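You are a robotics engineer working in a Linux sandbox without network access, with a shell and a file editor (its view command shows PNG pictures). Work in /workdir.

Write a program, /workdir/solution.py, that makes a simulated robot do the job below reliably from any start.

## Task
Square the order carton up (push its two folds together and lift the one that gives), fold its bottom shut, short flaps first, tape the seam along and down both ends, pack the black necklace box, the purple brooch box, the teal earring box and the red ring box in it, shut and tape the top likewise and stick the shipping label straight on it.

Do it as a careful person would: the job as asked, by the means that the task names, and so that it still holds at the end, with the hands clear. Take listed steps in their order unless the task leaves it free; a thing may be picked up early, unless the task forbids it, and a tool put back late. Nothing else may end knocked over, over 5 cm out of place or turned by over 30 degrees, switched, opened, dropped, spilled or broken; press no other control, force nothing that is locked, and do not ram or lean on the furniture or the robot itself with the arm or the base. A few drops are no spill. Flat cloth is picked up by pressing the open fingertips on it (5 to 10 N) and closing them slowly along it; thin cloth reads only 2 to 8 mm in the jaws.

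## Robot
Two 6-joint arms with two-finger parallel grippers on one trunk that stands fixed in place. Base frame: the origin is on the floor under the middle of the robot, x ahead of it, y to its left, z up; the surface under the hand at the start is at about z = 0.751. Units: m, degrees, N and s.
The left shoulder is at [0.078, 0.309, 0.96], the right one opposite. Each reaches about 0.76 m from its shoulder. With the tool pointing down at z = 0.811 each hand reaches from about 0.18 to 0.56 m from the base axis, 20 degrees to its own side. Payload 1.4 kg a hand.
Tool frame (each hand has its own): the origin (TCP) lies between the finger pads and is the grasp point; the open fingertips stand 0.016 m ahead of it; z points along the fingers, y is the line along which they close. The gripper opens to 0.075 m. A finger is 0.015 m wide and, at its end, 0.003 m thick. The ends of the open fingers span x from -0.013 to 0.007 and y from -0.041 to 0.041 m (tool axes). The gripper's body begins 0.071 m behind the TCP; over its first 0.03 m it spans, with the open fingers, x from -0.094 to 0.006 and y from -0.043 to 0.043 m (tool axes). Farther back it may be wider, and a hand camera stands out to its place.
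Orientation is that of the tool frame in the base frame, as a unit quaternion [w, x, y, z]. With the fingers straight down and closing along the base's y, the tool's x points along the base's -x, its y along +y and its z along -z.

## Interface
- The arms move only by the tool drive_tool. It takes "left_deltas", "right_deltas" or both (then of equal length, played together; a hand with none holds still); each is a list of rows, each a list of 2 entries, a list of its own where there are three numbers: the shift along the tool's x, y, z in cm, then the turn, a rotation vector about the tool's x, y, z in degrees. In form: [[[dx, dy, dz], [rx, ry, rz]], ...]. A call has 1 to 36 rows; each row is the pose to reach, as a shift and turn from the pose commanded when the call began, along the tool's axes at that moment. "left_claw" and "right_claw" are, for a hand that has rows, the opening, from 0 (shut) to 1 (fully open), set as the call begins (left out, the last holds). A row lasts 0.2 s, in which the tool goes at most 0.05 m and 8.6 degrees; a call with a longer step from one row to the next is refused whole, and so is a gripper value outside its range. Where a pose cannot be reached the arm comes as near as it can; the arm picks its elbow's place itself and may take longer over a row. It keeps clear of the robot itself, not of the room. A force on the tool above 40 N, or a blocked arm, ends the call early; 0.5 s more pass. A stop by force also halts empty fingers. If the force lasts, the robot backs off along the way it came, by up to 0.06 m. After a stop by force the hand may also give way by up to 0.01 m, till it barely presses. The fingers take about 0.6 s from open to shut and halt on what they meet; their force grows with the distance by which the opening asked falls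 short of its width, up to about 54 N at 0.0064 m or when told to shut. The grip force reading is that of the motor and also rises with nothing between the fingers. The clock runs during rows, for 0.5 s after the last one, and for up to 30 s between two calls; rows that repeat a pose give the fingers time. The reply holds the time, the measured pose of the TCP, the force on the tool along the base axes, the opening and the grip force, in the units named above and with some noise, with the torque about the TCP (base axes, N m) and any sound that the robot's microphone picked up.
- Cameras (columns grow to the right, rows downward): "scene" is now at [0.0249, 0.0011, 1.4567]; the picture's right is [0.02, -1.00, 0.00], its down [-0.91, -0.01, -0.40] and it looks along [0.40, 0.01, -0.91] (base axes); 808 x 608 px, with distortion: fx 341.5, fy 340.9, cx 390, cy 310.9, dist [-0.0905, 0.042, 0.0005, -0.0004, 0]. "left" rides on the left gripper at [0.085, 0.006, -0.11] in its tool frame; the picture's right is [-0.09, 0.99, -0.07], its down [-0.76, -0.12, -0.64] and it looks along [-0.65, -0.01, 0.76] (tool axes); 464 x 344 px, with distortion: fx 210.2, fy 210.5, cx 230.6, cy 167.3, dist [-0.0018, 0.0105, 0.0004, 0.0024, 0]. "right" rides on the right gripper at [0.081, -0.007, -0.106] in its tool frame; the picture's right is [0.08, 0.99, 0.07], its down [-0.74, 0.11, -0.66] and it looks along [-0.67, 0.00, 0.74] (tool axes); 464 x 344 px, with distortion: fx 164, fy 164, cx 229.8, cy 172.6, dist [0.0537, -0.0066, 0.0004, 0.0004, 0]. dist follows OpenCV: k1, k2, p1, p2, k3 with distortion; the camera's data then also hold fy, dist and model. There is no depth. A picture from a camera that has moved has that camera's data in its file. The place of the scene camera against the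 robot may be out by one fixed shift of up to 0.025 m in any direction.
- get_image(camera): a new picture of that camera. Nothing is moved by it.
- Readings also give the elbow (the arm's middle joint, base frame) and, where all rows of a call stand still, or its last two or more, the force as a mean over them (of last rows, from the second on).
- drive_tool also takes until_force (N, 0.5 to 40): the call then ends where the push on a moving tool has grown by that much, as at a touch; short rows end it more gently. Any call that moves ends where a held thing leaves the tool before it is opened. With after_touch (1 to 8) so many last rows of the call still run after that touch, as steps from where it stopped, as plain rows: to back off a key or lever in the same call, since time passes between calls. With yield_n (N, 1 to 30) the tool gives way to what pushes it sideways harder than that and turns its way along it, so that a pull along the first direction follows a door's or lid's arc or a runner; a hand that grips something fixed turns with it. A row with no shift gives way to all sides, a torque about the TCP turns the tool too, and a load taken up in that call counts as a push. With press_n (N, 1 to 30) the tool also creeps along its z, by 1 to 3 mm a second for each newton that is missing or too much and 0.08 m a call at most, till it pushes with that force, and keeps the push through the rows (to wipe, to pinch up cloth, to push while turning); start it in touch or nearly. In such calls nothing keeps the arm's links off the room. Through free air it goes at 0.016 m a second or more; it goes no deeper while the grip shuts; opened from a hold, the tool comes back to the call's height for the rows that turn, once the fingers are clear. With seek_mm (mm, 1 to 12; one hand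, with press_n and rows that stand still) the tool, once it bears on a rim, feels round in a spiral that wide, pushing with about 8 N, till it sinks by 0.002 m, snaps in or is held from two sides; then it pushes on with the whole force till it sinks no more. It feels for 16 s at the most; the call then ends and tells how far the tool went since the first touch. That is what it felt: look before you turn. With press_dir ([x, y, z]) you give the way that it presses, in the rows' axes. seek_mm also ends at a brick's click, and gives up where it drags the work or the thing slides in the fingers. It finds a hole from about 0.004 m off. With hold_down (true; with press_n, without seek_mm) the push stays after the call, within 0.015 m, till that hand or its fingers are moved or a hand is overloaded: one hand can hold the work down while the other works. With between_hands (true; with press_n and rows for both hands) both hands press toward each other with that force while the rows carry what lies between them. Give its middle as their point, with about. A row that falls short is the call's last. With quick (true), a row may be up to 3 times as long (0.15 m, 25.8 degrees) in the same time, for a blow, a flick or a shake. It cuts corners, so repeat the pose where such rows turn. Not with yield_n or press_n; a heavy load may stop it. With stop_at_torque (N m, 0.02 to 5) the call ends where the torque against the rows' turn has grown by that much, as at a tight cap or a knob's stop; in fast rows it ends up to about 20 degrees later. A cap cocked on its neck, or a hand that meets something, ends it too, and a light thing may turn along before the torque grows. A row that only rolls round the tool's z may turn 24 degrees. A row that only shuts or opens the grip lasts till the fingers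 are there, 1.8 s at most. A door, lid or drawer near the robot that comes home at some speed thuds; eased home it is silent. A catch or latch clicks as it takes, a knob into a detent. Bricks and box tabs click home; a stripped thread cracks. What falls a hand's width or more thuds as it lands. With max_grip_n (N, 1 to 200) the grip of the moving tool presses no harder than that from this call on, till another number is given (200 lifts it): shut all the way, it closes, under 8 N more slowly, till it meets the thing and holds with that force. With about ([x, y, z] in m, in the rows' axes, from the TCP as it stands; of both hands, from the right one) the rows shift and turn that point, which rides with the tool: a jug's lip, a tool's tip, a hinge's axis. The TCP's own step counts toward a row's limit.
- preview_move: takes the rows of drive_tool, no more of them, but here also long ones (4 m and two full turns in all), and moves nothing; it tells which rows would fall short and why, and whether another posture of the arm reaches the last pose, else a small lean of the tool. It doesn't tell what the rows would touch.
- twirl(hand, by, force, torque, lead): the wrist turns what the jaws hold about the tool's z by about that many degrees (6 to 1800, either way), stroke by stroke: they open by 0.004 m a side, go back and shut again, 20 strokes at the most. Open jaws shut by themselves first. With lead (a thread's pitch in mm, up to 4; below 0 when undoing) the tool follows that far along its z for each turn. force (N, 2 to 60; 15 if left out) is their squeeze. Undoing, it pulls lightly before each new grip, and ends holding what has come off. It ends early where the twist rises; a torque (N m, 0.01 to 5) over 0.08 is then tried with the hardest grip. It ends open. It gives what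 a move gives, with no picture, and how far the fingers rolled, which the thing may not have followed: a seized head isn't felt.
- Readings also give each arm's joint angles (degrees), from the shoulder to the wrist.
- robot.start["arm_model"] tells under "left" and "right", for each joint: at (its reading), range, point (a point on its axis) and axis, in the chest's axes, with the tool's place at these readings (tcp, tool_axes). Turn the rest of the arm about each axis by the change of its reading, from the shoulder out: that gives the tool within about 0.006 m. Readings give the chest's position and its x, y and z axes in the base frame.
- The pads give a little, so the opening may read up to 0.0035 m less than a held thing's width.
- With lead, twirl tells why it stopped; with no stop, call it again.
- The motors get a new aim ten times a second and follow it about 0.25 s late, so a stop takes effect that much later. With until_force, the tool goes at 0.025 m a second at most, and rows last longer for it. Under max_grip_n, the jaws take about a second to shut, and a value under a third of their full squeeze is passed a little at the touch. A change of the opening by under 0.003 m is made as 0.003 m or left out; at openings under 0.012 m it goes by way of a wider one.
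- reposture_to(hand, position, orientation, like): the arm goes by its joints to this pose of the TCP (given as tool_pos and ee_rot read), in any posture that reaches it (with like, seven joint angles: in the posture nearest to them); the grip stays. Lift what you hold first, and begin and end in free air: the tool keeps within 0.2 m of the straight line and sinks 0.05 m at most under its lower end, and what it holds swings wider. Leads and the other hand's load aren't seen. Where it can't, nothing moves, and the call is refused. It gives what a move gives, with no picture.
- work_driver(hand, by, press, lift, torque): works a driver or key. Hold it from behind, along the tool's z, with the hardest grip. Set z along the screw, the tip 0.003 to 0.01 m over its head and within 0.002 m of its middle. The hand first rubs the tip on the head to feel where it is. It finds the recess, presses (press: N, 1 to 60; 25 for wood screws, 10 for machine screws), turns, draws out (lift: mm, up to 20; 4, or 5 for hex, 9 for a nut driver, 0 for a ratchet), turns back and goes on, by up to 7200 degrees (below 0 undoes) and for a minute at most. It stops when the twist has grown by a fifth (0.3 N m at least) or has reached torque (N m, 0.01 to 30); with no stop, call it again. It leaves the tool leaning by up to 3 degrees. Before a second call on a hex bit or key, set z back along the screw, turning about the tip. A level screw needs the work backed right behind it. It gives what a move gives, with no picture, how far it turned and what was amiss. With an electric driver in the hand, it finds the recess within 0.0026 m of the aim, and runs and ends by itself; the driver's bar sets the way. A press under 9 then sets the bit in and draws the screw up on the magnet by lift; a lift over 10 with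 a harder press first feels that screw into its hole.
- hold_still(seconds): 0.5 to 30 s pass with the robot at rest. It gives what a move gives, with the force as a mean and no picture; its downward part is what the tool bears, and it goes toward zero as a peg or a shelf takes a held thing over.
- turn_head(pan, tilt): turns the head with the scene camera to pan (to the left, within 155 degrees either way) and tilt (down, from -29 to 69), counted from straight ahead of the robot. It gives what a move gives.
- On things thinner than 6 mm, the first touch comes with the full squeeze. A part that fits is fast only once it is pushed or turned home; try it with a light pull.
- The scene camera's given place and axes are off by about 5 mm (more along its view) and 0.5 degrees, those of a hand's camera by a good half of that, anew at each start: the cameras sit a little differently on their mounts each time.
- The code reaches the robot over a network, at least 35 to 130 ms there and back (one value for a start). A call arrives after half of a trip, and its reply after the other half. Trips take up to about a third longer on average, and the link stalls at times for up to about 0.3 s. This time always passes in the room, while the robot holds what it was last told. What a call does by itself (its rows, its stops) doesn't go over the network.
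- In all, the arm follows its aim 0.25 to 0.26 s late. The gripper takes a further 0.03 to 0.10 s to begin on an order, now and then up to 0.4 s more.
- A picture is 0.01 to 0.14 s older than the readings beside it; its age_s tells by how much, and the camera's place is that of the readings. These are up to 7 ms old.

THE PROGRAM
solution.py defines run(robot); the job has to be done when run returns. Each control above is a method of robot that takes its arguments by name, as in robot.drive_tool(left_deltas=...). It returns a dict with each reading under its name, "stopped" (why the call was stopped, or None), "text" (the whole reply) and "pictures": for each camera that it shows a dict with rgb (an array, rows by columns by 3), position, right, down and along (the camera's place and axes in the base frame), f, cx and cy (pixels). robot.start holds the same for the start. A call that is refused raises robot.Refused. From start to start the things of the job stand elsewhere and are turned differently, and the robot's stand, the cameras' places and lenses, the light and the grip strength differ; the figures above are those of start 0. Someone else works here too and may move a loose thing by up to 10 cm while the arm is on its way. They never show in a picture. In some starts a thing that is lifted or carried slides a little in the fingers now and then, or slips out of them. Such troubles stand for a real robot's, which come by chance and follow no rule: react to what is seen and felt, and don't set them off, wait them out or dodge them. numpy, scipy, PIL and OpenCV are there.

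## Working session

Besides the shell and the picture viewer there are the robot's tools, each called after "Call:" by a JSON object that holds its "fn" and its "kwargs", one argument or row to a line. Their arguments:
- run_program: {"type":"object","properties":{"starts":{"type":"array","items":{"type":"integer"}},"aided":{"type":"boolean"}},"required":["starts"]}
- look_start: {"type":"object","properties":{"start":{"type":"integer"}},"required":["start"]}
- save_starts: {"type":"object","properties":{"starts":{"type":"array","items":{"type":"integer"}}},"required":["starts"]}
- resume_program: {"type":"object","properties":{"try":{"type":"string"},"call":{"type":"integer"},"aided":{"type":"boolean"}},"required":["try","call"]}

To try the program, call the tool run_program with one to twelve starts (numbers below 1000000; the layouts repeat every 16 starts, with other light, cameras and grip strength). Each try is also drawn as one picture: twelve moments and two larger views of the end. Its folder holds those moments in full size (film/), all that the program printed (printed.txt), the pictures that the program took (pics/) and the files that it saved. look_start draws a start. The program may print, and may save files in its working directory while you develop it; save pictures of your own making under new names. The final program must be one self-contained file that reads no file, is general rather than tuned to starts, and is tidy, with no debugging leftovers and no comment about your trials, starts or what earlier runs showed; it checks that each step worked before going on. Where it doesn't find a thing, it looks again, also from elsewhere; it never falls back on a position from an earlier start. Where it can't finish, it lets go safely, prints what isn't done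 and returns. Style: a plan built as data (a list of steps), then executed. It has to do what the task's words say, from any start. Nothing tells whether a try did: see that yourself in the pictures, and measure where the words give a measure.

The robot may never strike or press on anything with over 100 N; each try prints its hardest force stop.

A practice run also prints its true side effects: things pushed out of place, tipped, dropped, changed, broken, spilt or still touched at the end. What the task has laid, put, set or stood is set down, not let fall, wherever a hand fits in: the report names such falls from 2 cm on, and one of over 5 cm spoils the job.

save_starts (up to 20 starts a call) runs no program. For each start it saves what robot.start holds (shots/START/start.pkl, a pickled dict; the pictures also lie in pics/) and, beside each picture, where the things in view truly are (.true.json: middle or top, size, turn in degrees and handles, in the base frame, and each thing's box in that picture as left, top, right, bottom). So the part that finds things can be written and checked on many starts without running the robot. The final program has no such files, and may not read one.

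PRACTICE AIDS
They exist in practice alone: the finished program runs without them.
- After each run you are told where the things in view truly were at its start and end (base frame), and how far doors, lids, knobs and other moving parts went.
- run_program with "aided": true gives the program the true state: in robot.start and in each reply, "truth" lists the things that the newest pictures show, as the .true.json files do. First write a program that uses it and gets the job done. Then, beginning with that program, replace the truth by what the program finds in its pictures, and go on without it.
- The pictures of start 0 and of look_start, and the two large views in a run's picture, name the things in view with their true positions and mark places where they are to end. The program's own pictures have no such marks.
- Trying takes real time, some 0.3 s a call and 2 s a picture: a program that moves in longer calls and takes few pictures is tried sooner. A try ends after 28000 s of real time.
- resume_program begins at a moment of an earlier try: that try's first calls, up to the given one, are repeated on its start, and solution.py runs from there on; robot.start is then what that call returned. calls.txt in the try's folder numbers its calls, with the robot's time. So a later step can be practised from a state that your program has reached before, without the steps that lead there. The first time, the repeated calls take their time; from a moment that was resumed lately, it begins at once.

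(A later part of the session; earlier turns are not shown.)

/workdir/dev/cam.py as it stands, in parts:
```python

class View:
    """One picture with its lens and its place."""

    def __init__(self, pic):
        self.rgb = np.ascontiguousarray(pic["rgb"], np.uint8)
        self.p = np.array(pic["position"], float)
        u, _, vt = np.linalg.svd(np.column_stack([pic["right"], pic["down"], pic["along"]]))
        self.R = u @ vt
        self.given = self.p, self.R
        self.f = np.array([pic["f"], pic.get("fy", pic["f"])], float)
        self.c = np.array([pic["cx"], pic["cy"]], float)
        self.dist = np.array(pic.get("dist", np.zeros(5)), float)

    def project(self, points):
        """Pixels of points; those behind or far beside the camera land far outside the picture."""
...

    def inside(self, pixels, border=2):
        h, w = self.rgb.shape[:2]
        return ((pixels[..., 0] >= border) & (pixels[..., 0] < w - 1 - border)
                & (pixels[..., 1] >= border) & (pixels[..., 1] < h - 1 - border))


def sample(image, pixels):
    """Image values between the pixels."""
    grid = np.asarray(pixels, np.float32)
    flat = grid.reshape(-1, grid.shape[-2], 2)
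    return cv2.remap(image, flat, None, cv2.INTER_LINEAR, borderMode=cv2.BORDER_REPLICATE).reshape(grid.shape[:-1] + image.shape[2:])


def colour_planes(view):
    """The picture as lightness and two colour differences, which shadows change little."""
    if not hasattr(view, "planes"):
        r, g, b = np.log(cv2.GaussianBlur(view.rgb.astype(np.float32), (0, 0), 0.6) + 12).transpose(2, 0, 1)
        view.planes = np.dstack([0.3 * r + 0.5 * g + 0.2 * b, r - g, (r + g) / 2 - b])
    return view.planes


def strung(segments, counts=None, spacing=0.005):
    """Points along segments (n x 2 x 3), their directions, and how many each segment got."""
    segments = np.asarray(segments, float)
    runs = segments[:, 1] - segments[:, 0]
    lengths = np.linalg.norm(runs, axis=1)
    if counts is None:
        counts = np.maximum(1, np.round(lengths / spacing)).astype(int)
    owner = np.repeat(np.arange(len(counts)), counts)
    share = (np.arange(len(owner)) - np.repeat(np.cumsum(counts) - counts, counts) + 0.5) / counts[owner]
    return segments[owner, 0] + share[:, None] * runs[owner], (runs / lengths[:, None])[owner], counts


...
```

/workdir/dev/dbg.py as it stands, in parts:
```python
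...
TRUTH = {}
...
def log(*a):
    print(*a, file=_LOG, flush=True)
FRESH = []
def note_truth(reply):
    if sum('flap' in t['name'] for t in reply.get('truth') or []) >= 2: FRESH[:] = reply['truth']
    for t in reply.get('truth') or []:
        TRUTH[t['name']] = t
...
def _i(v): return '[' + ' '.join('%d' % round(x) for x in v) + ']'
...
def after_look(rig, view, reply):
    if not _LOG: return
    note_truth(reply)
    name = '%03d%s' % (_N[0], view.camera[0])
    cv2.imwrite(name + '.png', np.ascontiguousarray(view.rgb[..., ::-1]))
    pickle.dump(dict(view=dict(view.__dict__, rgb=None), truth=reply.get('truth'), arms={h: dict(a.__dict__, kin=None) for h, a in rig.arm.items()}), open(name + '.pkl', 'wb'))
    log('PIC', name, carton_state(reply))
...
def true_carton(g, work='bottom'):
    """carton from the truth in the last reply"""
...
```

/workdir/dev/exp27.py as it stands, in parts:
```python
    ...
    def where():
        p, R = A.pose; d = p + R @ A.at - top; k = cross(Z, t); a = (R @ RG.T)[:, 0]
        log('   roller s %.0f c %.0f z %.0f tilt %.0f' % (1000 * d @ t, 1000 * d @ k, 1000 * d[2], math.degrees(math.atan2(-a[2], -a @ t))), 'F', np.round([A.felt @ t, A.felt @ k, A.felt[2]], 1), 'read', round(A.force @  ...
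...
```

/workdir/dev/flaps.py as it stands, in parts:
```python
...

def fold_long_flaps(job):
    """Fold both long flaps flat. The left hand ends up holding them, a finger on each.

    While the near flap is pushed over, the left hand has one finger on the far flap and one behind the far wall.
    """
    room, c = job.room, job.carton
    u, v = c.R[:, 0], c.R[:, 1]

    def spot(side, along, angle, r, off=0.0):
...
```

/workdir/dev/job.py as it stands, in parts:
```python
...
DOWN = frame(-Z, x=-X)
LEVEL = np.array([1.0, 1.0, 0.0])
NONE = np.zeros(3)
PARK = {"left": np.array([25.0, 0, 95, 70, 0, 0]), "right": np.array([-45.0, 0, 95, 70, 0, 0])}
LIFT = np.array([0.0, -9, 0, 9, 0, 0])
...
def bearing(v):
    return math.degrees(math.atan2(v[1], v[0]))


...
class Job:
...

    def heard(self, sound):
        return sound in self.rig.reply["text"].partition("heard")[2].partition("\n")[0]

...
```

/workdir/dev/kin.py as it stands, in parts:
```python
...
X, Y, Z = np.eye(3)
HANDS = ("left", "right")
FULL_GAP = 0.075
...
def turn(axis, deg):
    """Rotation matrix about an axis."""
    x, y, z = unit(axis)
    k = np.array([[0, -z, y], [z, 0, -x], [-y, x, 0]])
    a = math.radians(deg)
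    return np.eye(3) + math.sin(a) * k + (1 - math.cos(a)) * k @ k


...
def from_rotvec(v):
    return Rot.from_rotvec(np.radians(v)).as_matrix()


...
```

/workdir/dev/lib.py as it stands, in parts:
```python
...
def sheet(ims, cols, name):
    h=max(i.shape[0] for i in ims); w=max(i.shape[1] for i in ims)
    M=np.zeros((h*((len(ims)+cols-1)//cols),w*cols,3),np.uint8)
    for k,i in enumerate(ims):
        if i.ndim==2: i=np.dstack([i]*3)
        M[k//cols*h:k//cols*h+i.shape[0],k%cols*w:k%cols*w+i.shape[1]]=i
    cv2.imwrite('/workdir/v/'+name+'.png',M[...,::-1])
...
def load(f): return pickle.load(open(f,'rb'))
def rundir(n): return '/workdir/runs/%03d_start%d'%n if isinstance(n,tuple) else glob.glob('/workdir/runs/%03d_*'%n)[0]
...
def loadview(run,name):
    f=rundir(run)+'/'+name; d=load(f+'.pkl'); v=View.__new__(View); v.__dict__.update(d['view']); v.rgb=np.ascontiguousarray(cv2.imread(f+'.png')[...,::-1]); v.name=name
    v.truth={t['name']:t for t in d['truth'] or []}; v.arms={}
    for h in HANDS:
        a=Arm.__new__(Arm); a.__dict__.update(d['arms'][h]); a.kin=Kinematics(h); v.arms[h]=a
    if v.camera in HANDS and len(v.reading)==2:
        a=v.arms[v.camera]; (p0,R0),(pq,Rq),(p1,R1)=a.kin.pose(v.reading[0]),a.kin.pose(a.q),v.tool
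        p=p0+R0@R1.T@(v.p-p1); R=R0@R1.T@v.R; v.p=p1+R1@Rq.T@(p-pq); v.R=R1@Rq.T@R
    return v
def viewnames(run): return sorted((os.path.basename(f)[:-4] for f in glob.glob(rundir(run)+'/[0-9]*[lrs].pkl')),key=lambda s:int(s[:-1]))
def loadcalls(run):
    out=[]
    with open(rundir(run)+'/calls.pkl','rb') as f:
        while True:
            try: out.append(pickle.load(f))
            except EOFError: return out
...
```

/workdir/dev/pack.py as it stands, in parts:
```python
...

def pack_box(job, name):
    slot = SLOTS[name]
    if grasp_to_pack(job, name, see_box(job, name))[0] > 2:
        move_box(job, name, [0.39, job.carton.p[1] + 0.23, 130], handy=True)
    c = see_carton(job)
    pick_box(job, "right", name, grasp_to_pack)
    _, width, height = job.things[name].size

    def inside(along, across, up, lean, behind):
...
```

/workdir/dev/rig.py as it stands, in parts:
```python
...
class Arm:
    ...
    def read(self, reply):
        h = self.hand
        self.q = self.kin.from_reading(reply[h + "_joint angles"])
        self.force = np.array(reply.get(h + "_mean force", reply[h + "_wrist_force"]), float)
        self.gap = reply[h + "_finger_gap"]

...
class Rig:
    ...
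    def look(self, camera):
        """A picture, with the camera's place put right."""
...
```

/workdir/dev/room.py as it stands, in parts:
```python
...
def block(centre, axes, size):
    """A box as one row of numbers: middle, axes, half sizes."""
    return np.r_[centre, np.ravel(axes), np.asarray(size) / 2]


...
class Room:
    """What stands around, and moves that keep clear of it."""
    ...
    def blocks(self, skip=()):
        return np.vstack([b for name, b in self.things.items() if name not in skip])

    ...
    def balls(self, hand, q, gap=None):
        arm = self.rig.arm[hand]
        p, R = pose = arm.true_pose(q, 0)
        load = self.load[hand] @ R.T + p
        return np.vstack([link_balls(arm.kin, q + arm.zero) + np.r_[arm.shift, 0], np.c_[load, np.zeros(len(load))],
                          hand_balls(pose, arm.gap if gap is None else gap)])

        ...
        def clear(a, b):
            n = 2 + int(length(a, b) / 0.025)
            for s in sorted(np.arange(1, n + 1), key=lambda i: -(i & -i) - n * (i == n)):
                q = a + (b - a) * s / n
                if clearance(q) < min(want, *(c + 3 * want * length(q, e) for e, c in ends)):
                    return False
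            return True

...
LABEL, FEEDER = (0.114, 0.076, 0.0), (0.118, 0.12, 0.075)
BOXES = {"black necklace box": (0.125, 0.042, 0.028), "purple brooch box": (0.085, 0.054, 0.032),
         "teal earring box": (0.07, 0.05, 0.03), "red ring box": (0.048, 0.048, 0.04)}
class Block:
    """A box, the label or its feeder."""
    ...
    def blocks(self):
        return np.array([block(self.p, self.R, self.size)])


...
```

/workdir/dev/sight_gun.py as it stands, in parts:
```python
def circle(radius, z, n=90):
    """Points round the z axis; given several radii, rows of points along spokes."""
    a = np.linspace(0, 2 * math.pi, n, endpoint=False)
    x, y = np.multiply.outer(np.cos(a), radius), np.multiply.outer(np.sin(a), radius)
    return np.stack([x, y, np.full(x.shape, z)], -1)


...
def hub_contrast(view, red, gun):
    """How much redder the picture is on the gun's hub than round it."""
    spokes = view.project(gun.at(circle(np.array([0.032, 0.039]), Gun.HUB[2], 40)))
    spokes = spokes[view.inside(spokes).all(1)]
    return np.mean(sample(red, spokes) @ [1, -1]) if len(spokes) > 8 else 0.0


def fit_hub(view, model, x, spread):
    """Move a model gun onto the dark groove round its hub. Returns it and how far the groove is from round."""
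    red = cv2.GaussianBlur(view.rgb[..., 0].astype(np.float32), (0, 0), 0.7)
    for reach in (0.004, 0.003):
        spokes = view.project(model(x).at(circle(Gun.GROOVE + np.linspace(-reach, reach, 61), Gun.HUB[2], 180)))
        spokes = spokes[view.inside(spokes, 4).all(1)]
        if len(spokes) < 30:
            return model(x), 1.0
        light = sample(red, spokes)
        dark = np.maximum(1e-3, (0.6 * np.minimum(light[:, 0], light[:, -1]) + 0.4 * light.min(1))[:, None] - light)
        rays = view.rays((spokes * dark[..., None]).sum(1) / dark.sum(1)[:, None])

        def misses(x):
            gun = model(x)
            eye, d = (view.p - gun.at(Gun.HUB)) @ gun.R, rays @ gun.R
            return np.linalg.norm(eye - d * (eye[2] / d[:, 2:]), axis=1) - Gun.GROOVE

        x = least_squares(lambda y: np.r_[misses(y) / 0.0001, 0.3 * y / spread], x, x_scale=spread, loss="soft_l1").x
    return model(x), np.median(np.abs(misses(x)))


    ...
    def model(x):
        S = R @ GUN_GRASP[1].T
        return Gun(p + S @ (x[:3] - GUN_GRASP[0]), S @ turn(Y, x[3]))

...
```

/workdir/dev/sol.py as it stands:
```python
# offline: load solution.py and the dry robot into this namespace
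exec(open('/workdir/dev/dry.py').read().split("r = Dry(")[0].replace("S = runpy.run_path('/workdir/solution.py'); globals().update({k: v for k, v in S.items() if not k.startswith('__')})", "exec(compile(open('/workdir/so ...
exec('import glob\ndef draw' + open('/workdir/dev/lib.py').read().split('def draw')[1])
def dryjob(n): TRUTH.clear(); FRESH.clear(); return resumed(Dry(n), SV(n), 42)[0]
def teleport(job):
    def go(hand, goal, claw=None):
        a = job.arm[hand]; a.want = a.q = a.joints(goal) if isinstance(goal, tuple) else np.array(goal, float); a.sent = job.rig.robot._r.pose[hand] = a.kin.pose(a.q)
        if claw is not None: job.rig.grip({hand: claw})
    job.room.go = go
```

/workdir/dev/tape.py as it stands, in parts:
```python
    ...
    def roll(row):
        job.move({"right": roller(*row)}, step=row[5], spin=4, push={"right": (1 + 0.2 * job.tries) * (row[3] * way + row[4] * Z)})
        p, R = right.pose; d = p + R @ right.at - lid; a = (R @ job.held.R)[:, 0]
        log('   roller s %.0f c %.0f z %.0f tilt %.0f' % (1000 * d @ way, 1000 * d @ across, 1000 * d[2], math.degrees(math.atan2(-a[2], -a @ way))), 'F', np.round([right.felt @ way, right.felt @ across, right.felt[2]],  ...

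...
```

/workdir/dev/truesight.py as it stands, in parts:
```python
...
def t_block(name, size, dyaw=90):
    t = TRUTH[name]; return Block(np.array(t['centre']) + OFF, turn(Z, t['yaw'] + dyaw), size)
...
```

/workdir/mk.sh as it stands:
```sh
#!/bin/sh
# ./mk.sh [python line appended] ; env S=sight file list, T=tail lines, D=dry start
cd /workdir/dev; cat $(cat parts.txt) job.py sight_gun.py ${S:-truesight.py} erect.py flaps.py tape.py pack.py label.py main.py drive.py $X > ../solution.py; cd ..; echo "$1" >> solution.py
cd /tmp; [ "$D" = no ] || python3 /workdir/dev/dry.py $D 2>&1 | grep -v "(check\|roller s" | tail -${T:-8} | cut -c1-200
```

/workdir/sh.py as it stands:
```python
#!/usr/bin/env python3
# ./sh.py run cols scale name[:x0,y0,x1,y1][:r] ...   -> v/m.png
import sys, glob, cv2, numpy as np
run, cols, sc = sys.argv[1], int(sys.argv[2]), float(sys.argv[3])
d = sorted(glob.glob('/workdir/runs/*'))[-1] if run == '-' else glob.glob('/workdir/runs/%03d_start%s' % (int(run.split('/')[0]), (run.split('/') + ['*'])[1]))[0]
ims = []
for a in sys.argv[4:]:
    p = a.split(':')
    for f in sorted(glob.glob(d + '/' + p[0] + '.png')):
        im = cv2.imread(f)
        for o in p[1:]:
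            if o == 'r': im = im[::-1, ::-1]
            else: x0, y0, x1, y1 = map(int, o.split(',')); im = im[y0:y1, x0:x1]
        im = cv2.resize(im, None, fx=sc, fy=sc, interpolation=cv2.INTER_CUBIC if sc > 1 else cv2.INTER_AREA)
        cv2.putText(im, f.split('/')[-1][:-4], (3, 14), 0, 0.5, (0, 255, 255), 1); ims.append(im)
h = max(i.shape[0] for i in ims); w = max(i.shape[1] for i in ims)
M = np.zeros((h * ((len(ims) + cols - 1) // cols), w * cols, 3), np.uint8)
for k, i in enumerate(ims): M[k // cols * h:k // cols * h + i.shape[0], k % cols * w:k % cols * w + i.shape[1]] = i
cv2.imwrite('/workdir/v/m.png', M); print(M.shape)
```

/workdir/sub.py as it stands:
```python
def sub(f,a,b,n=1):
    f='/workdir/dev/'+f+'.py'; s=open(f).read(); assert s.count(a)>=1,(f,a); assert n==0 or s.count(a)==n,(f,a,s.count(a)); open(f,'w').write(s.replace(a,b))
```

View /workdir/v/m.png

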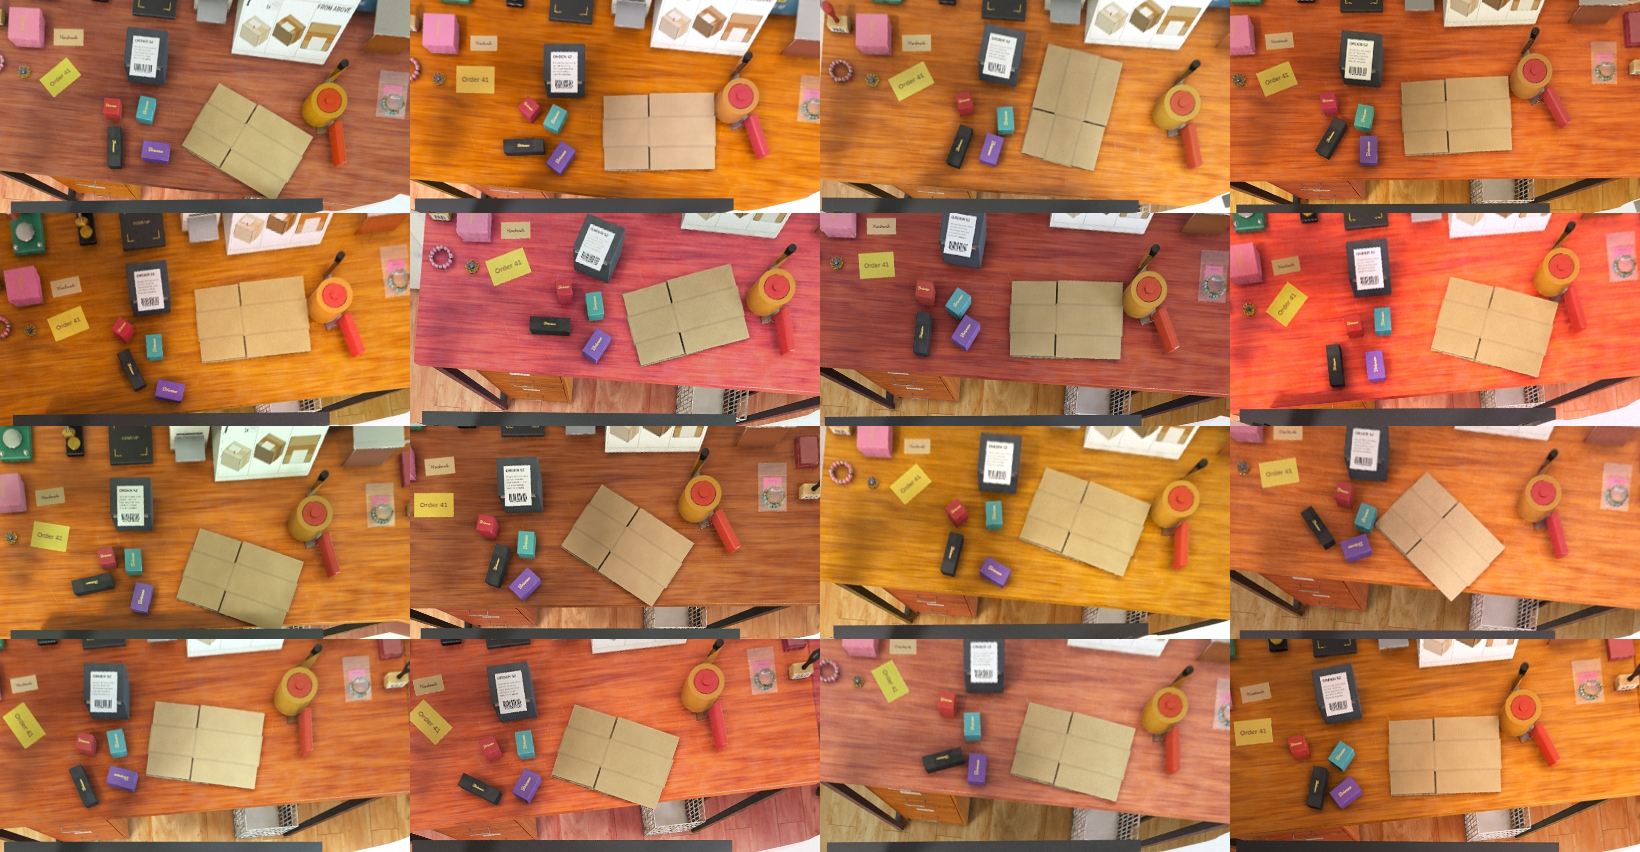

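```bash
cd /workdir && cat > dev/mkds.py <<'E'
exec(open('/workdir/dev/sol.py').read())
out=[]
for d in sorted(glob.glob('/workdir/runs/*_start*')):
    n,s=map(int,os.path.basename(d).split('_start'))
    if n<60 or not os.path.exists(d+'/calls.pkl') or not glob.glob(d+'/ck*.pk'): continue
    ck=load(sorted(glob.glob(d+'/ck*.pk'),key=lambda f:int(os.path.basename(f)[2:-3]))[0]); z0=ck['extra']['z0']
    if not ck['truth']: continue
    step={}; cur='look_around'
    for l in open(d+'/log.txt'):
        if l.startswith('>>'): cur=' '.join(l.split()[1:])
        if l.startswith('PIC'): step[l.split()[1]]=cur
    ev=[(c['n'],None,c['reply'].get('truth')) for c in loadcalls((n,s))]+[(int(v[:-1]),v,load(d+'/'+v+'.pkl')['truth']) for v in viewnames((n,s))]
    TRUTH.clear(); FRESH.clear()
    if min(e[0] for e in ev)>5: TRUTH.update(ck['truth'])
    for k,v,t in sorted(ev,key=lambda e:e[0]):
        note_truth(dict(truth=t))
        if v and k>=39:
            c=true_carton(None,'bottom')
            if c.R[2,2]<-0.7: c=true_carton(None,'top')
            out.append(dict(run=(n,s),name=v,step=step.get(v),z0=z0,carton=c.__dict__,fresh=sum('flap' in x['name'] for x in t or [])>=2,shown=[x['name'] for x in t or []],truth={k:TRUTH[k] for k in list(BOXES)+['shipping label','red tape gun'] if k in TRUTH}))
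pickle.dump(out,open('/tmp/ds.pkl','wb')); print(len(out), sum(o['name'][-1]=='s' for o in out), sum(o['name'][-1]=='s' and o['fresh'] for o in out))
E
python3 dev/mkds.py; cat >> dev/sol.py <<'E'
def dataset(cam='slr'):
    for d in load('/tmp/ds.pkl'):
        if d['name'][-1] in cam:
            c = object.__new__(Carton); c.__dict__.update(d['carton']); d['carton'] = c; d['id'] = '%d/%d %s' % (*d['run'], d['name']); TRUTH.update(d['truth']); yield d
def fakejob(d, v=None):
    v = v or loadview(d['run'], d['name']); job = object.__new__(Job); job.rig = object.__new__(Rig); job.arm = job.rig.arm = v.arms
    job.rig.look = lambda camera: v; job.room = Room(job.rig, d['z0']); job.things = {}; job.carton = None; job.view = v
    return job
def plates(blocks):
    A = blocks[:, 3:12].reshape(-1, 3, 3); s = np.array([[-1, -1, 0], [1, -1, 0], [1, 1, 0], [-1, 1, 0]])
    return blocks[:, None, :3] + np.einsum('nij,nkj->nki', A, s * blocks[:, None, 12:])
E
cat > /tmp/a.py <<'E'
exec(open('/workdir/dev/sol.py').read())
ims={}
for d in dataset('s'):
    if d['run'][0]<62 or not d['fresh'] or 'fold_long' in d['step'] or 'stick' in d['step']: continue
    v=loadview(d['run'],d['name']); P=colour_planes(v); m=np.zeros(P.shape[:2],np.uint8)
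    for q in v.project(plates(d['carton'].blocks())): cv2.fillConvexPoly(m,np.int32(q),1)
    inn=cv2.erode(m,np.ones((7,7)))>0; ring=(cv2.dilate(m,np.ones((41,41)))>0)&(cv2.dilate(m,np.ones((9,9)))==0)
    H=ims.setdefault(d['run'][1],np.zeros((260,200,3),np.float32))
    for k,sel in ((1 if d['name']!='039s' else 2,inn),(0,ring)):
        H[...,k]+=np.histogram2d(P[sel][:,2],P[sel][:,1],[260,200],[[-0.4,2.2],[-0.4,1.6]])[0]
out=[]
for k,H in ims.items():
    im=np.ascontiguousarray((255*np.clip(H/(H.sum((0,1))+1)*400,0,1)**0.5).astype(np.uint8)); cv2.putText(im,str(k),(160,14),0,0.5,(255,255,255)); cv2.drawMarker(im,(40,40),(255,255,255),0,8); cv2.rectangle(im,(0,0),(199,259),(90,90,90)); out.append(im)
sheet(out,6,'m')
E
python3 /tmp/a.py
```

```text
616 434 393
```

View /workdir/v/m.png

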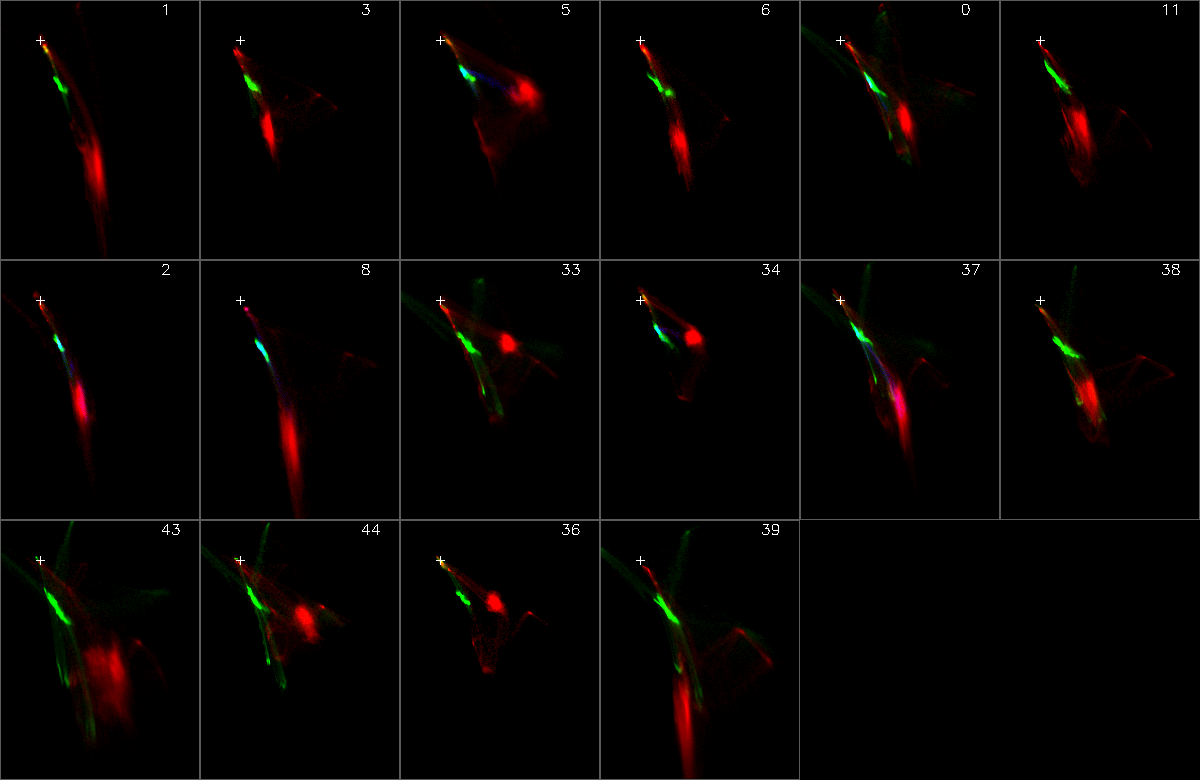

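```bash
cd /workdir && ./sh.py 67/33 4 0.85 140r 220l 232r 248r 253r 262r 275r 288r 292l 304r 313r 181r
```

```text
(876, 1576, 3)
```

View /workdir/v/m.png

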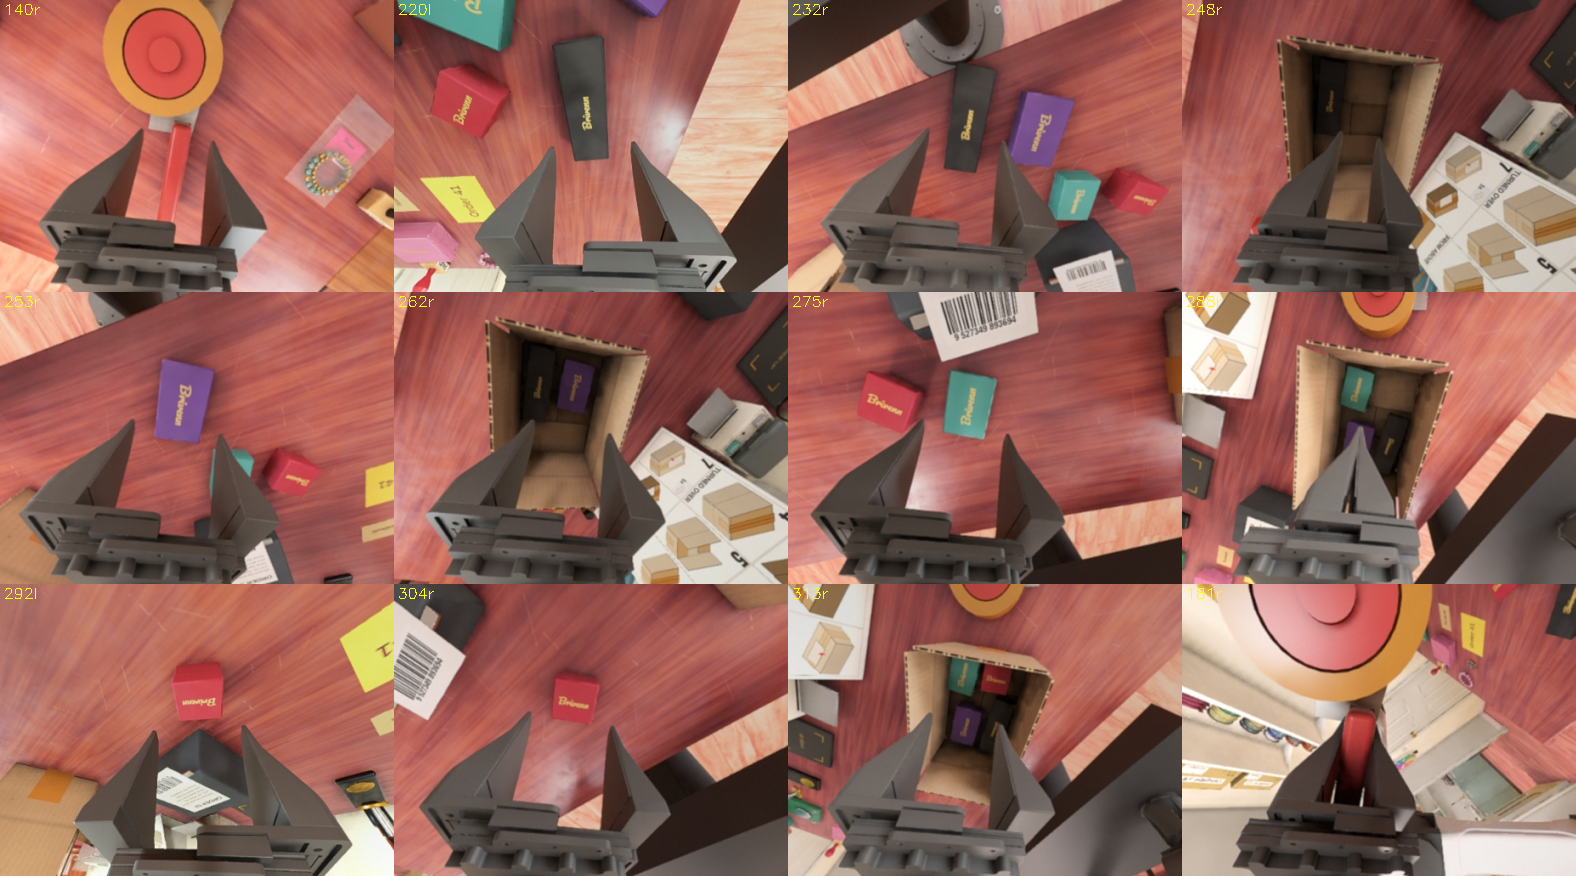

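```bash
cd /workdir && cp -r dev /tmp/dev_before_sight && cat > /tmp/e.py <<'E'
from sub import sub
s=open('dev/cam.py').read()
s=s[:s.index('def strung(')]
s=s.replace('''        self.dist = np.array(pic.get("dist", np.zeros(5)), float)
''','''        self.dist = np.array(pic.get("dist", np.zeros(5)), float)
        self.cover(np.zeros((0, 4)))
''')
s=s[:s.index('    def inside(')]+'''    def cover(self, balls):
        """Leave out the picture's rim and what some balls hide."""
        self.free = np.zeros(self.rgb.shape[:2], np.uint8)
        self.free[3:-3, 3:-3] = 1
        depth = (balls[:, :3] - self.p) @ self.R[:, 2]
        for ball, distance in zip(balls[depth > 0.05], depth[depth > 0.05]):
            radius = (1.25 * ball[3] + 0.007) * self.f[0] / distance
            cv2.circle(self.free, self.project(ball[:3]).astype(int).tolist(), round(radius), 0, -1)

    def shows(self, pixels):
        x, y = np.moveaxis(np.clip(pixels + 0.5, 0, np.subtract(self.free.shape[::-1], 1)).astype(int), -1, 0)
        return self.free[y, x] > 0


'''+s[s.index('def sample('):]
s+='''def scan(view, centre, reach, yaws, score, extent, cell=0.002):
    """Where a flat pattern fits best, at the height of a centre and within reach of it: the score, the place and the axes.

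    score(patch) rates all places at once; patch(x0, x1, y0, y1) is the mean colour of a rectangle in the pattern's axes.
    """
    n, m = round(reach / cell), round(extent / cell) + 1
    steps = np.arange(-n - m, n + m) + 0.5
    grid = cell * np.stack(np.meshgrid(steps, steps, 0, indexing="ij"), -1)[:, :, 0]
    spots = grid[m:m + 2 * n + 1, m:m + 2 * n + 1] - cell / 2 * LEVEL
    beyond, found = np.linalg.norm(spots, axis=2) > reach, []
    for yaw in yaws:
        R = turn(Z, yaw)
        sums = np.moveaxis(cv2.integral(sample(colour_planes(view), view.project(centre + grid @ R.T))), 2, 0).copy()

        def patch(*bounds):
            ends = np.sort(np.reshape(bounds, (2, 2))).ravel()
            a, b, c, d = (slice(k, k + 2 * n + 1) for k in np.round(ends / cell).astype(int) + m)
            return (sums[:, b, d] - sums[:, a, d] - sums[:, b, c] + sums[:, a, c]) / ((b.start - a.start) * (d.start - c.start))

        scores = np.where(beyond, -np.inf, score(patch))
        found.append((scores.max(), centre + R @ spots.reshape(-1, 3)[scores.argmax()], R))
    return max(found, key=lambda f: f[0])


def rims(patch, size, a, b):
    """The colours of four strips along a rectangle's sides, from a to b outside them."""
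    x, y = np.array(size[:2]) / 2
    return np.array([patch(s * (x + a), s * (x + b), -y, y) for s in (1, -1)] + [patch(-x, x, s * (y + a), s * (y + b)) for s in (1, -1)])


def on_blocks(blocks, owner, local):
    """Points given in the blocks' own measures, -1 to 1."""
    return blocks[owner, :3] + np.einsum("nij,nj->ni", blocks[owner, 3:12].reshape(-1, 3, 3), local * blocks[owner, 12:])


def hidden(eye, points, blocks):
    """Which points lie behind or inside some blocks."""
    axes, half = blocks[:, 3:12].reshape(-1, 3, 3), np.maximum(blocks[:, 12:, None] - 1e-5, 0)
    start = np.einsum("ni,nij->nj", eye - blocks[:, :3], axes)[..., None]
    slowness = 1 / (axes.transpose(0, 2, 1) @ (points - eye).T + 1e-12)
    middle, span = -start * slowness, half * np.abs(slowness)
    return ((middle - span).max(1) < np.minimum((middle + span).min(1), 1)).any(0)


def edge_marks(blocks, spacing):
    """Marks along the blocks' edges: to which block each belongs, where on it it lies, and the way its edge runs."""
    rows = []
    for k, axis, a, b in product(range(len(blocks)), range(3), (-1, 1), (-1, 1)):
        n = round(2 * blocks[k, 12 + axis] / spacing - 0.3)
        local = np.roll(np.c_[(np.arange(n) * 2 + 1) / max(n, 1) - 1, np.tile([a, b], (n, 1))], axis, 1)
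        rows.append(np.c_[np.full(n, k), local, np.tile(np.eye(3)[axis], (n, 1))])
    rows = np.vstack(rows)
    return rows[:, 0].astype(int), rows[:, 1:4], rows[:, 4:]


def edge_profile(view, blocks, marks, reach):
    """The marks that show, their pixels, the ways across their edges, and how sharply the picture changes along these."""
    points = on_blocks(blocks, *marks[:2])
    shown = view.shows(view.project(points)) & ~hidden(view.p, points, blocks)
    owner, local, run = (m[shown | (not shown.any())] for m in marks)
    pixels, ahead = (view.project(on_blocks(blocks, owner, local + s * run)) for s in (0, 0.01))
    along = (ahead - pixels) / (np.linalg.norm(ahead - pixels, axis=1, keepdims=True) + 1e-12)
    normal = along[:, ::-1] * [1, -1]
    strip = pixels[:, None] + np.arange(-reach - 1, reach + 1.1, 0.5)[:, None] * normal[:, None]
    values = sum(sample(colour_planes(view), strip + s * along[:, None]) for s in (-1.2, 0, 1.2)) / 3
    return (owner, local), pixels, normal, shown.any() * np.linalg.norm((values[:, 4:] - values[:, :-4]) * [1, 2, 2], axis=2)


def fit_edges(view, model, spread, reaches=(5, 3, 2, 2), spacing=0.005):
    """Move a model onto the picture's edges, from model(0) on. Returns it and the share of its outlines that lie on one."""
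    spread, x, share = np.array(spread), np.zeros(len(spread)), 0.0
    marks = edge_marks(model(x).blocks(), spacing)
    for reach in reaches:
        shown, pixels, normal, strength = edge_profile(view, model(x * spread).blocks(), marks, reach)
        rows, inner, offsets = np.arange(len(pixels)), strength[:, 1:-1], np.arange(0.5 - reach, reach, 0.5)
        peaks = np.where((inner >= strength[:, :-2]) & (inner >= strength[:, 2:]), inner, 0)
        k = (np.sqrt(peaks) * np.exp(-0.5 * (offsets / reach) ** 2)).argmax(1)
        low, top, high = strength[rows, k], strength[rows, k + 1], strength[rows, k + 2]
        miss = offsets[k] + np.clip(0.25 * (high - low) / (2 * top - low - high + 1e-9), -0.25, 0.25)
        weight, step = np.clip(peaks[rows, k] / FAINT - 1, 0, 1), np.zeros(len(x))
        moved = [view.project(on_blocks(model((x + e) * spread).blocks(), *shown)) - pixels for e in 0.01 * np.eye(len(x))]
        slope = 100 * np.sum(moved * normal, 2).T
        for scale in reach / np.arange(1, 5):
            w = weight / (1 + ((miss - slope @ step) / scale) ** 2) ** 2 / 2
            step = np.linalg.solve((slope.T * w) @ slope + np.eye(len(x)), (slope.T * w) @ miss - x)
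        x += step
        share = np.sum(weight * (np.abs(miss - slope @ step) < 1.2)) / max(len(miss), 12)
    return model(x * spread), share
'''
s=s.replace('''

class View:''','''

# ---------------------------------------------------------------- pictures

FAINT = 0.05


class View:''')
open('dev/cam.py','w').write(s)
sub('job','LEVEL = np.array([1.0, 1.0, 0.0])\nNONE = np.zeros(3)\n','')
sub('kin','HANDS = (','LEVEL, NONE = X + Y, np.zeros(3)\nHANDS = (')
sub('sight_gun','view.inside(spokes).all(1)','view.shows(spokes).all(1)')
sub('sight_gun','view.inside(spokes, 4).all(1)','view.shows(spokes).all(1)')
sub('job','''    def heard(self''','''    def look(self, camera="scene"):
        """A picture in which the arms are left out."""
        view = self.rig.look(camera)
        view.cover(np.vstack([self.room.balls(hand, arm.bent) for hand, arm in self.arm.items()]))
        return view

    def heard(self''')
sub('lib',"v.name=name\n","v.name=name; v.cover(np.zeros((0,4)))\n")
sub('dbg',"dict(view.__dict__, rgb=None)","dict(view.__dict__, rgb=None, free=None)")
E
PYTHONPATH=. python3 /tmp/e.py && D=no ./mk.sh; cat > /tmp/a.py <<'E'
exec(open('/workdir/dev/sol.py').read())
S={}
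for d in dataset():
    if not (d['name']=='039s' or d['name'][-1]!='s' and 'pack_box' in d['step']): continue
    v=loadview(d['run'],d['name']); P=colour_planes(v)
    for n,size in BOXES.items():
        if d['name']!='039s' and list(BOXES).index(n)!=int(d['step'].split()[0])-5: continue
        b=t_block(n,size); inside=np.linalg.norm((b.p-d['carton'].p)[:2])<0.1
        def pat(x0,x1,y0,y1):
            g=np.stack(np.meshgrid(np.linspace(x0,x1,20),np.linspace(y0,y1,20),0.5),-1)[:,:,0]*size
            return sample(P,v.project(b.p+g@b.R.T)).reshape(-1,3)
        top=np.median(pat(-.4,.4,-.38,.38),0); mid=pat(-.016/size[0],.016/size[0],-.005/size[1],.005/size[1]).mean(0)
        S.setdefault((n,d['name'][-1]=='s',inside),[]).append(np.r_[top,mid-top])
np.set_printoptions(precision=2)
for k in sorted(S): a=np.array(S[k]); print(k[0][:5],int(k[1]),int(k[2]),len(a),np.percentile(a,4,0),np.median(a,0),np.percentile(a,96,0))
E
python3 /tmp/a.py
```

```text
black 0 0 13 [ 4.21 -0.02 -0.02  0.41  0.03  0.24] [4.35 0.02 0.06 0.51 0.06 0.32] [4.48 0.09 0.15 0.58 0.07 0.39]
black 0 1 7 [3.46 0.05 0.07 0.49 0.07 0.33] [3.85 0.08 0.14 0.5  0.08 0.36] [4.01 0.13 0.19 0.68 0.11 0.39]
black 1 0 42 [ 4.09 -0.03 -0.01 -0.18 -0.02 -0.07] [4.2  0.05 0.09 0.06 0.02 0.05] [4.38 0.14 0.19 0.53 0.08 0.36]
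purpl 0 0 13 [ 4.76  0.23 -0.42  0.17 -0.13  0.27] [ 4.87  0.29 -0.28  0.22 -0.1   0.35] [ 5.1   0.34 -0.25  0.26 -0.08  0.43]
purpl 0 1 7 [ 4.05  0.31 -0.4   0.03 -0.13 -0.  ] [ 4.39  0.34 -0.3   0.28 -0.07  0.39] [ 4.81  0.37 -0.22  0.32  0.02  0.45]
purpl 1 0 42 [ 4.65  0.22 -0.42 -0.   -0.13 -0.08] [ 4.79  0.31 -0.34  0.12 -0.06  0.2 ] [ 4.95  0.43 -0.21  0.29  0.01  0.41]
red r 0 0 12 [ 4.56  0.8   0.34  0.05 -0.11  0.01] [ 4.7   0.89  0.43  0.07 -0.1   0.02] [ 4.93  0.98  0.55  0.08 -0.08  0.03]
red r 0 1 6 [ 4.06  0.92  0.48  0.   -0.11  0.02] [ 4.38  1.03  0.5   0.07 -0.09  0.04] [ 4.69  1.06  0.6   0.09 -0.06  0.06]
red r 1 0 42 [ 4.42  0.73  0.36 -0.06 -0.14 -0.01] [ 4.56  0.94  0.45  0.07 -0.09  0.02] [4.74 1.12 0.72 0.11 0.02 0.05]
teal  0 0 11 [ 4.91 -0.56 -0.3   0.12  0.29  0.28] [ 5.09 -0.48 -0.17  0.15  0.34  0.33] [ 5.17 -0.42 -0.08  0.17  0.37  0.36]
teal  0 1 6 [ 4.56 -0.53 -0.24  0.14  0.31  0.28] [ 4.77 -0.49 -0.16  0.18  0.36  0.35] [ 5.1  -0.43 -0.06  0.21  0.4   0.38]
teal  1 0 42 [ 4.83 -0.57 -0.3  -0.01 -0.17 -0.12] [ 4.97 -0.47 -0.21  0.04  0.07  0.08] [ 5.05 -0.35 -0.02  0.17  0.34  0.33]
```

```bash
cd /workdir && python3 - <<'E'
from sub import sub
sub('lib',"    if v.camera in HANDS and len(v.reading)==2:","""    if name=='039s':
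        m=load(sorted(glob.glob(rundir(run)+'/ck*.pk'))[0])['mount']['scene']; p,R=v.given; v.p,v.R=p+R@m[:3],R@from_rotvec(m[3:])
    if v.camera in HANDS and len(v.reading)==2:""")
sub('room','''    def blocks(self):
        return np.array([block(self.p, self.R, self.size)])''','''    def shifted(self, x):
        return Block(self.p + [x[0], x[1], 0], turn(Z, x[2]) @ self.R, self.size)

    def blocks(self):
        return np.array([block(self.p, self.R, self.size)])''')
E
cat > dev/sight_things.py <<'E'


# ---------------------------------------------------------------- finding the boxes and the label

WORK = np.array([0.45, 0.0, 0.0])
COLOURS = dict(zip(BOXES, np.array([(4.25, 0.04, 0.08), (4.8, 0.3, -0.32), (5.0, -0.48, -0.19), (4.6, 0.92, 0.45)])[..., None, None]))
GOLD = np.array([5.4, 0.15, 0.6])[:, None, None]


def size_of(colours):
    return np.sqrt(np.sum(colours ** 2, -3))


def find_box(view, name, size, centre, reach):
    """A box that stands at a centre's height: its lid has its colour, four edges and gold lettering. Returns a score too."""
    def score(patch):
        inner = rims(patch, size, -0.008, -0.002)
        lid = inner.mean(0)
        gold = np.sum((patch(-0.014, 0.014, -0.004, 0.004) - lid) * (GOLD - lid), 0) / (size_of(GOLD - lid) ** 2 + 0.1)
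        off = size_of((inner - COLOURS[name]) * [[[0.3]], [[1]], [[1]]]).mean(0)
        return np.sqrt(np.minimum(size_of(rims(patch, size, 0.002, 0.006) - inner), 0.5)).mean(0) + np.minimum(2 * gold, 0.6) - 2 * off

    best, p, R = scan(view, centre + size[2] * Z, reach, range(0, 180, 10), score, size[0] / 2 + 0.006)
    box, share = fit_edges(view, Block(p - size[2] / 2 * Z, R, size).shifted, [0.004, 0.004, 6], spacing=0.003)
    return best + share, box


def find_label(view, centre, reach, yaws, size=LABEL):
    """A white sheet that is lighter than what is round it. Returns a score too."""
    def score(patch):
        inner = rims(patch, size, -0.008, -0.002)
        step = np.einsum("i,sixy->sxy", [1, -1, -1], inner - rims(patch, size, 0.002, 0.008))
        return np.minimum(step, 1).mean(0) + np.minimum(step.min(0), 1) - 2 * size_of(inner[:, 1:]).mean(0) + np.minimum(inner[:, 0].min(0) - 5.1, 0)

    best, p, R = scan(view, centre, reach, yaws, score, size[0] / 2 + 0.008)
    label, share = fit_edges(view, Block(p, R, size).shifted, [0.004, 0.004, 4], (3, 2, 2), spacing=0.003)
    return best + share, label
E
S="sight_things.py truesight.py" D=no ./mk.sh; cat > /tmp/a.py <<'E'
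exec(open('/workdir/dev/sol.py').read())
S={}; done=set(); t0=time.time()
def err(b,t,per=180): return np.r_[1000*(b.p-t.p)[:2],(bearing(b.R[:,0])-bearing(t.R[:,0])+per/2)%per-per/2]
for d in dataset():
    first=d['name']=='039s'
    if not (first and d['run'][1] not in done or d['name'][-1]!='s' and 'pack_box' in d['step']): continue
    if first: done.add(d['run'][1])
    job=fakejob(d); v=job.look(); z=d['z0']
    for n,size in BOXES.items():
        if not first and list(BOXES).index(n)!=int(d['step'].split()[0])-5: continue
        b=t_block(n,size); inside=np.linalg.norm((b.p-d['carton'].p)[:2])<0.1
        sc,f=find_box(v,n,size,np.array([0.42,0.08,z]),0.33) if first else find_box(v,n,size,(d['carton'].p if inside else b.p+[.01,-.01,0])*LEVEL+(z+0.006*inside)*Z,0.1)
        e=err(f,b,90 if 'red' in n else 180); S.setdefault((n[:5],first,inside),[]).append(np.r_[sc,e])
        if (np.abs(e)>[6,6,4]).any(): print(d['id'],n,'%.2f'%sc,_i(e))
    if first:
        sc,f=find_label(v,np.array([0.6,0.06,z+.075]),0.25,range(-42,43,6)); S.setdefault(('label',1,0),[]).append(np.r_[sc,err(f,t_block('shipping label',LABEL))])
np.set_printoptions(precision=1)
for k in sorted(S): a=np.array(S[k]); print(k[0],int(k[1]),int(k[2]),len(a),a.min(0),np.median(a,0),a.max(0))
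print(time.time()-t0)
E
python3 /tmp/a.py
```

```text
60/16 039s teal earring box 1.57 [-5 -5 -17]
60/16 039s red ring box 1.70 [1 -1 4]
60/17 039s black necklace box 1.62 [-4 -2 -4]
60/20 039s black necklace box 1.63 [310 -53 70]
61/26 039s black necklace box 1.58 [-1 -2 5]
61/26 039s red ring box 1.90 [-1 -1 -4]
61/27 039s black necklace box 1.45 [186 -158 56]
61/29 039s purple brooch box 1.86 [0 0 4]
62/6 039s teal earring box 1.70 [-5 -3 -17]
63/0 039s red ring box 1.67 [0 0 4]
65/0 318l red ring box 1.29 [2 13 0]
66/38 039s red ring box 1.87 [-1 -2 4]
black 0 0 13 [ 1.4 -5.2 -3.1 -1.5] [ 1.9  0.7 -0.7 -0. ] [2.2 3.3 2.2 1. ]
black 0 1 7 [ 1.6 -1.2 -1.  -0.4] [ 1.8  0.7  0.5 -0.2] [2.1 2.  3.4 0.8]
black 1 0 32 [   1.5   -4.9 -157.9   -4.4] [ 1.7 -1.4 -1.3  0.9] [  2.  310.2   2.2  70.2]
label 1 0 32 [ 2.4 -3.5 -1.9 -1.3] [ 2.6 -1.2 -0.4 -0.2] [2.8 1.4 1.3 0.4]
purpl 0 0 13 [ 1.6 -2.9 -3.8 -0.9] [ 1.9  0.7 -1.3 -0.1] [2.2 3.1 2.1 1. ]
purpl 0 1 7 [ 1.  -0.8 -1.  -2.9] [ 1.8  0.8 -0.2 -0.4] [2.  2.6 1.7 0.2]
purpl 1 0 32 [ 1.8 -1.5 -2.7 -0.8] [ 2.   0.7 -0.7  0.1] [2.2 2.9 1.2 4.2]
red r 0 0 12 [ 1.3 -3.5 -1.2 -3.7] [1.7 1.  0.3 0. ] [ 2.2  4.  13.2  1.6]
red r 0 1 6 [ 1.6 -1.8 -0.9 -1.4] [ 1.7 -0.5  2.   0.4] [2.  4.1 4.7 1.4]
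red r 1 0 32 [ 1.4 -2.9 -1.6 -4.2] [ 1.8 -0.3 -0.5  0.7] [2.1 1.5 1.3 4.4]
teal  0 0 11 [ 1.5 -2.  -1.1 -0.4] [ 1.9  1.5  0.4 -0.1] [2.2 4.  2.8 0.5]
teal  0 1 6 [ 1.8 -1.  -1.8 -1.3] [ 1.9 -0.1  0.  -0.3] [2.1 3.5 0.8 0.2]
teal  1 0 32 [  1.6  -5.3  -4.6 -17. ] [ 2.   0.  -0.2 -0.2] [2.2 1.7 1.1 1.1]
64.06406140327454
```

```bash
cd /workdir && cat >> dev/sol.py <<'E'
def overlay(v, things, size=260, pad=12):
    px = []
    for t in things:
        B = t.blocks(); P = on_blocks(B, *edge_marks(B, 0.004)[:2]); q = v.project(P); px.append(q[~hidden(v.p, P, B) & v.shows(q)])
    lo, hi = px[0].min(0) - pad, px[0].max(0) + pad; sc = size / max(hi - lo); o = (lo + hi) / 2 - size / sc / 2
    im = cv2.warpAffine(v.rgb, np.array([[sc, 0, -sc * o[0]], [0, sc, -sc * o[1]]]), (size, size), flags=cv2.INTER_CUBIC)
    for q, col in zip(px, ((0, 255, 0), (0, 120, 255))):
        for p in (q - o) * sc: cv2.circle(im, (int(p[0] + .5), int(p[1] + .5)), 1, col, -1)
    return im
def tag(im, s): cv2.putText(im, s, (3, 12), 0, 0.42, (0, 0, 0), 3); cv2.putText(im, s, (3, 12), 0, 0.42, (255, 255, 0)); return im
E
cat > /tmp/a.py <<'E'
exec(open('/workdir/dev/sol.py').read())
ims=[]
for d in dataset():
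  for i,k in (('60/16 039s',2),('60/16 039s',3),('60/17 039s',0),('60/20 039s',0),('61/26 039s',0),('61/27 039s',0),('61/29 039s',1),('62/6 039s',2),('65/0 318l',3),('66/38 039s',3)):
    if d['id']!=i: continue
    job=fakejob(d); v=job.look(); z=d['z0']; n=list(BOXES)[k]; size=BOXES[n]; b=t_block(n,size)
    sc,f=find_box(v,n,size,np.array([0.42,0.08,z]),0.33) if i[-1]=='s' else find_box(v,n,size,b.p*LEVEL+z*Z,0.1)
    ims.append(tag(overlay(v,[f]),i))
sheet(ims,5,'m')
E
python3 /tmp/a.py
```

```text
(no output)
```

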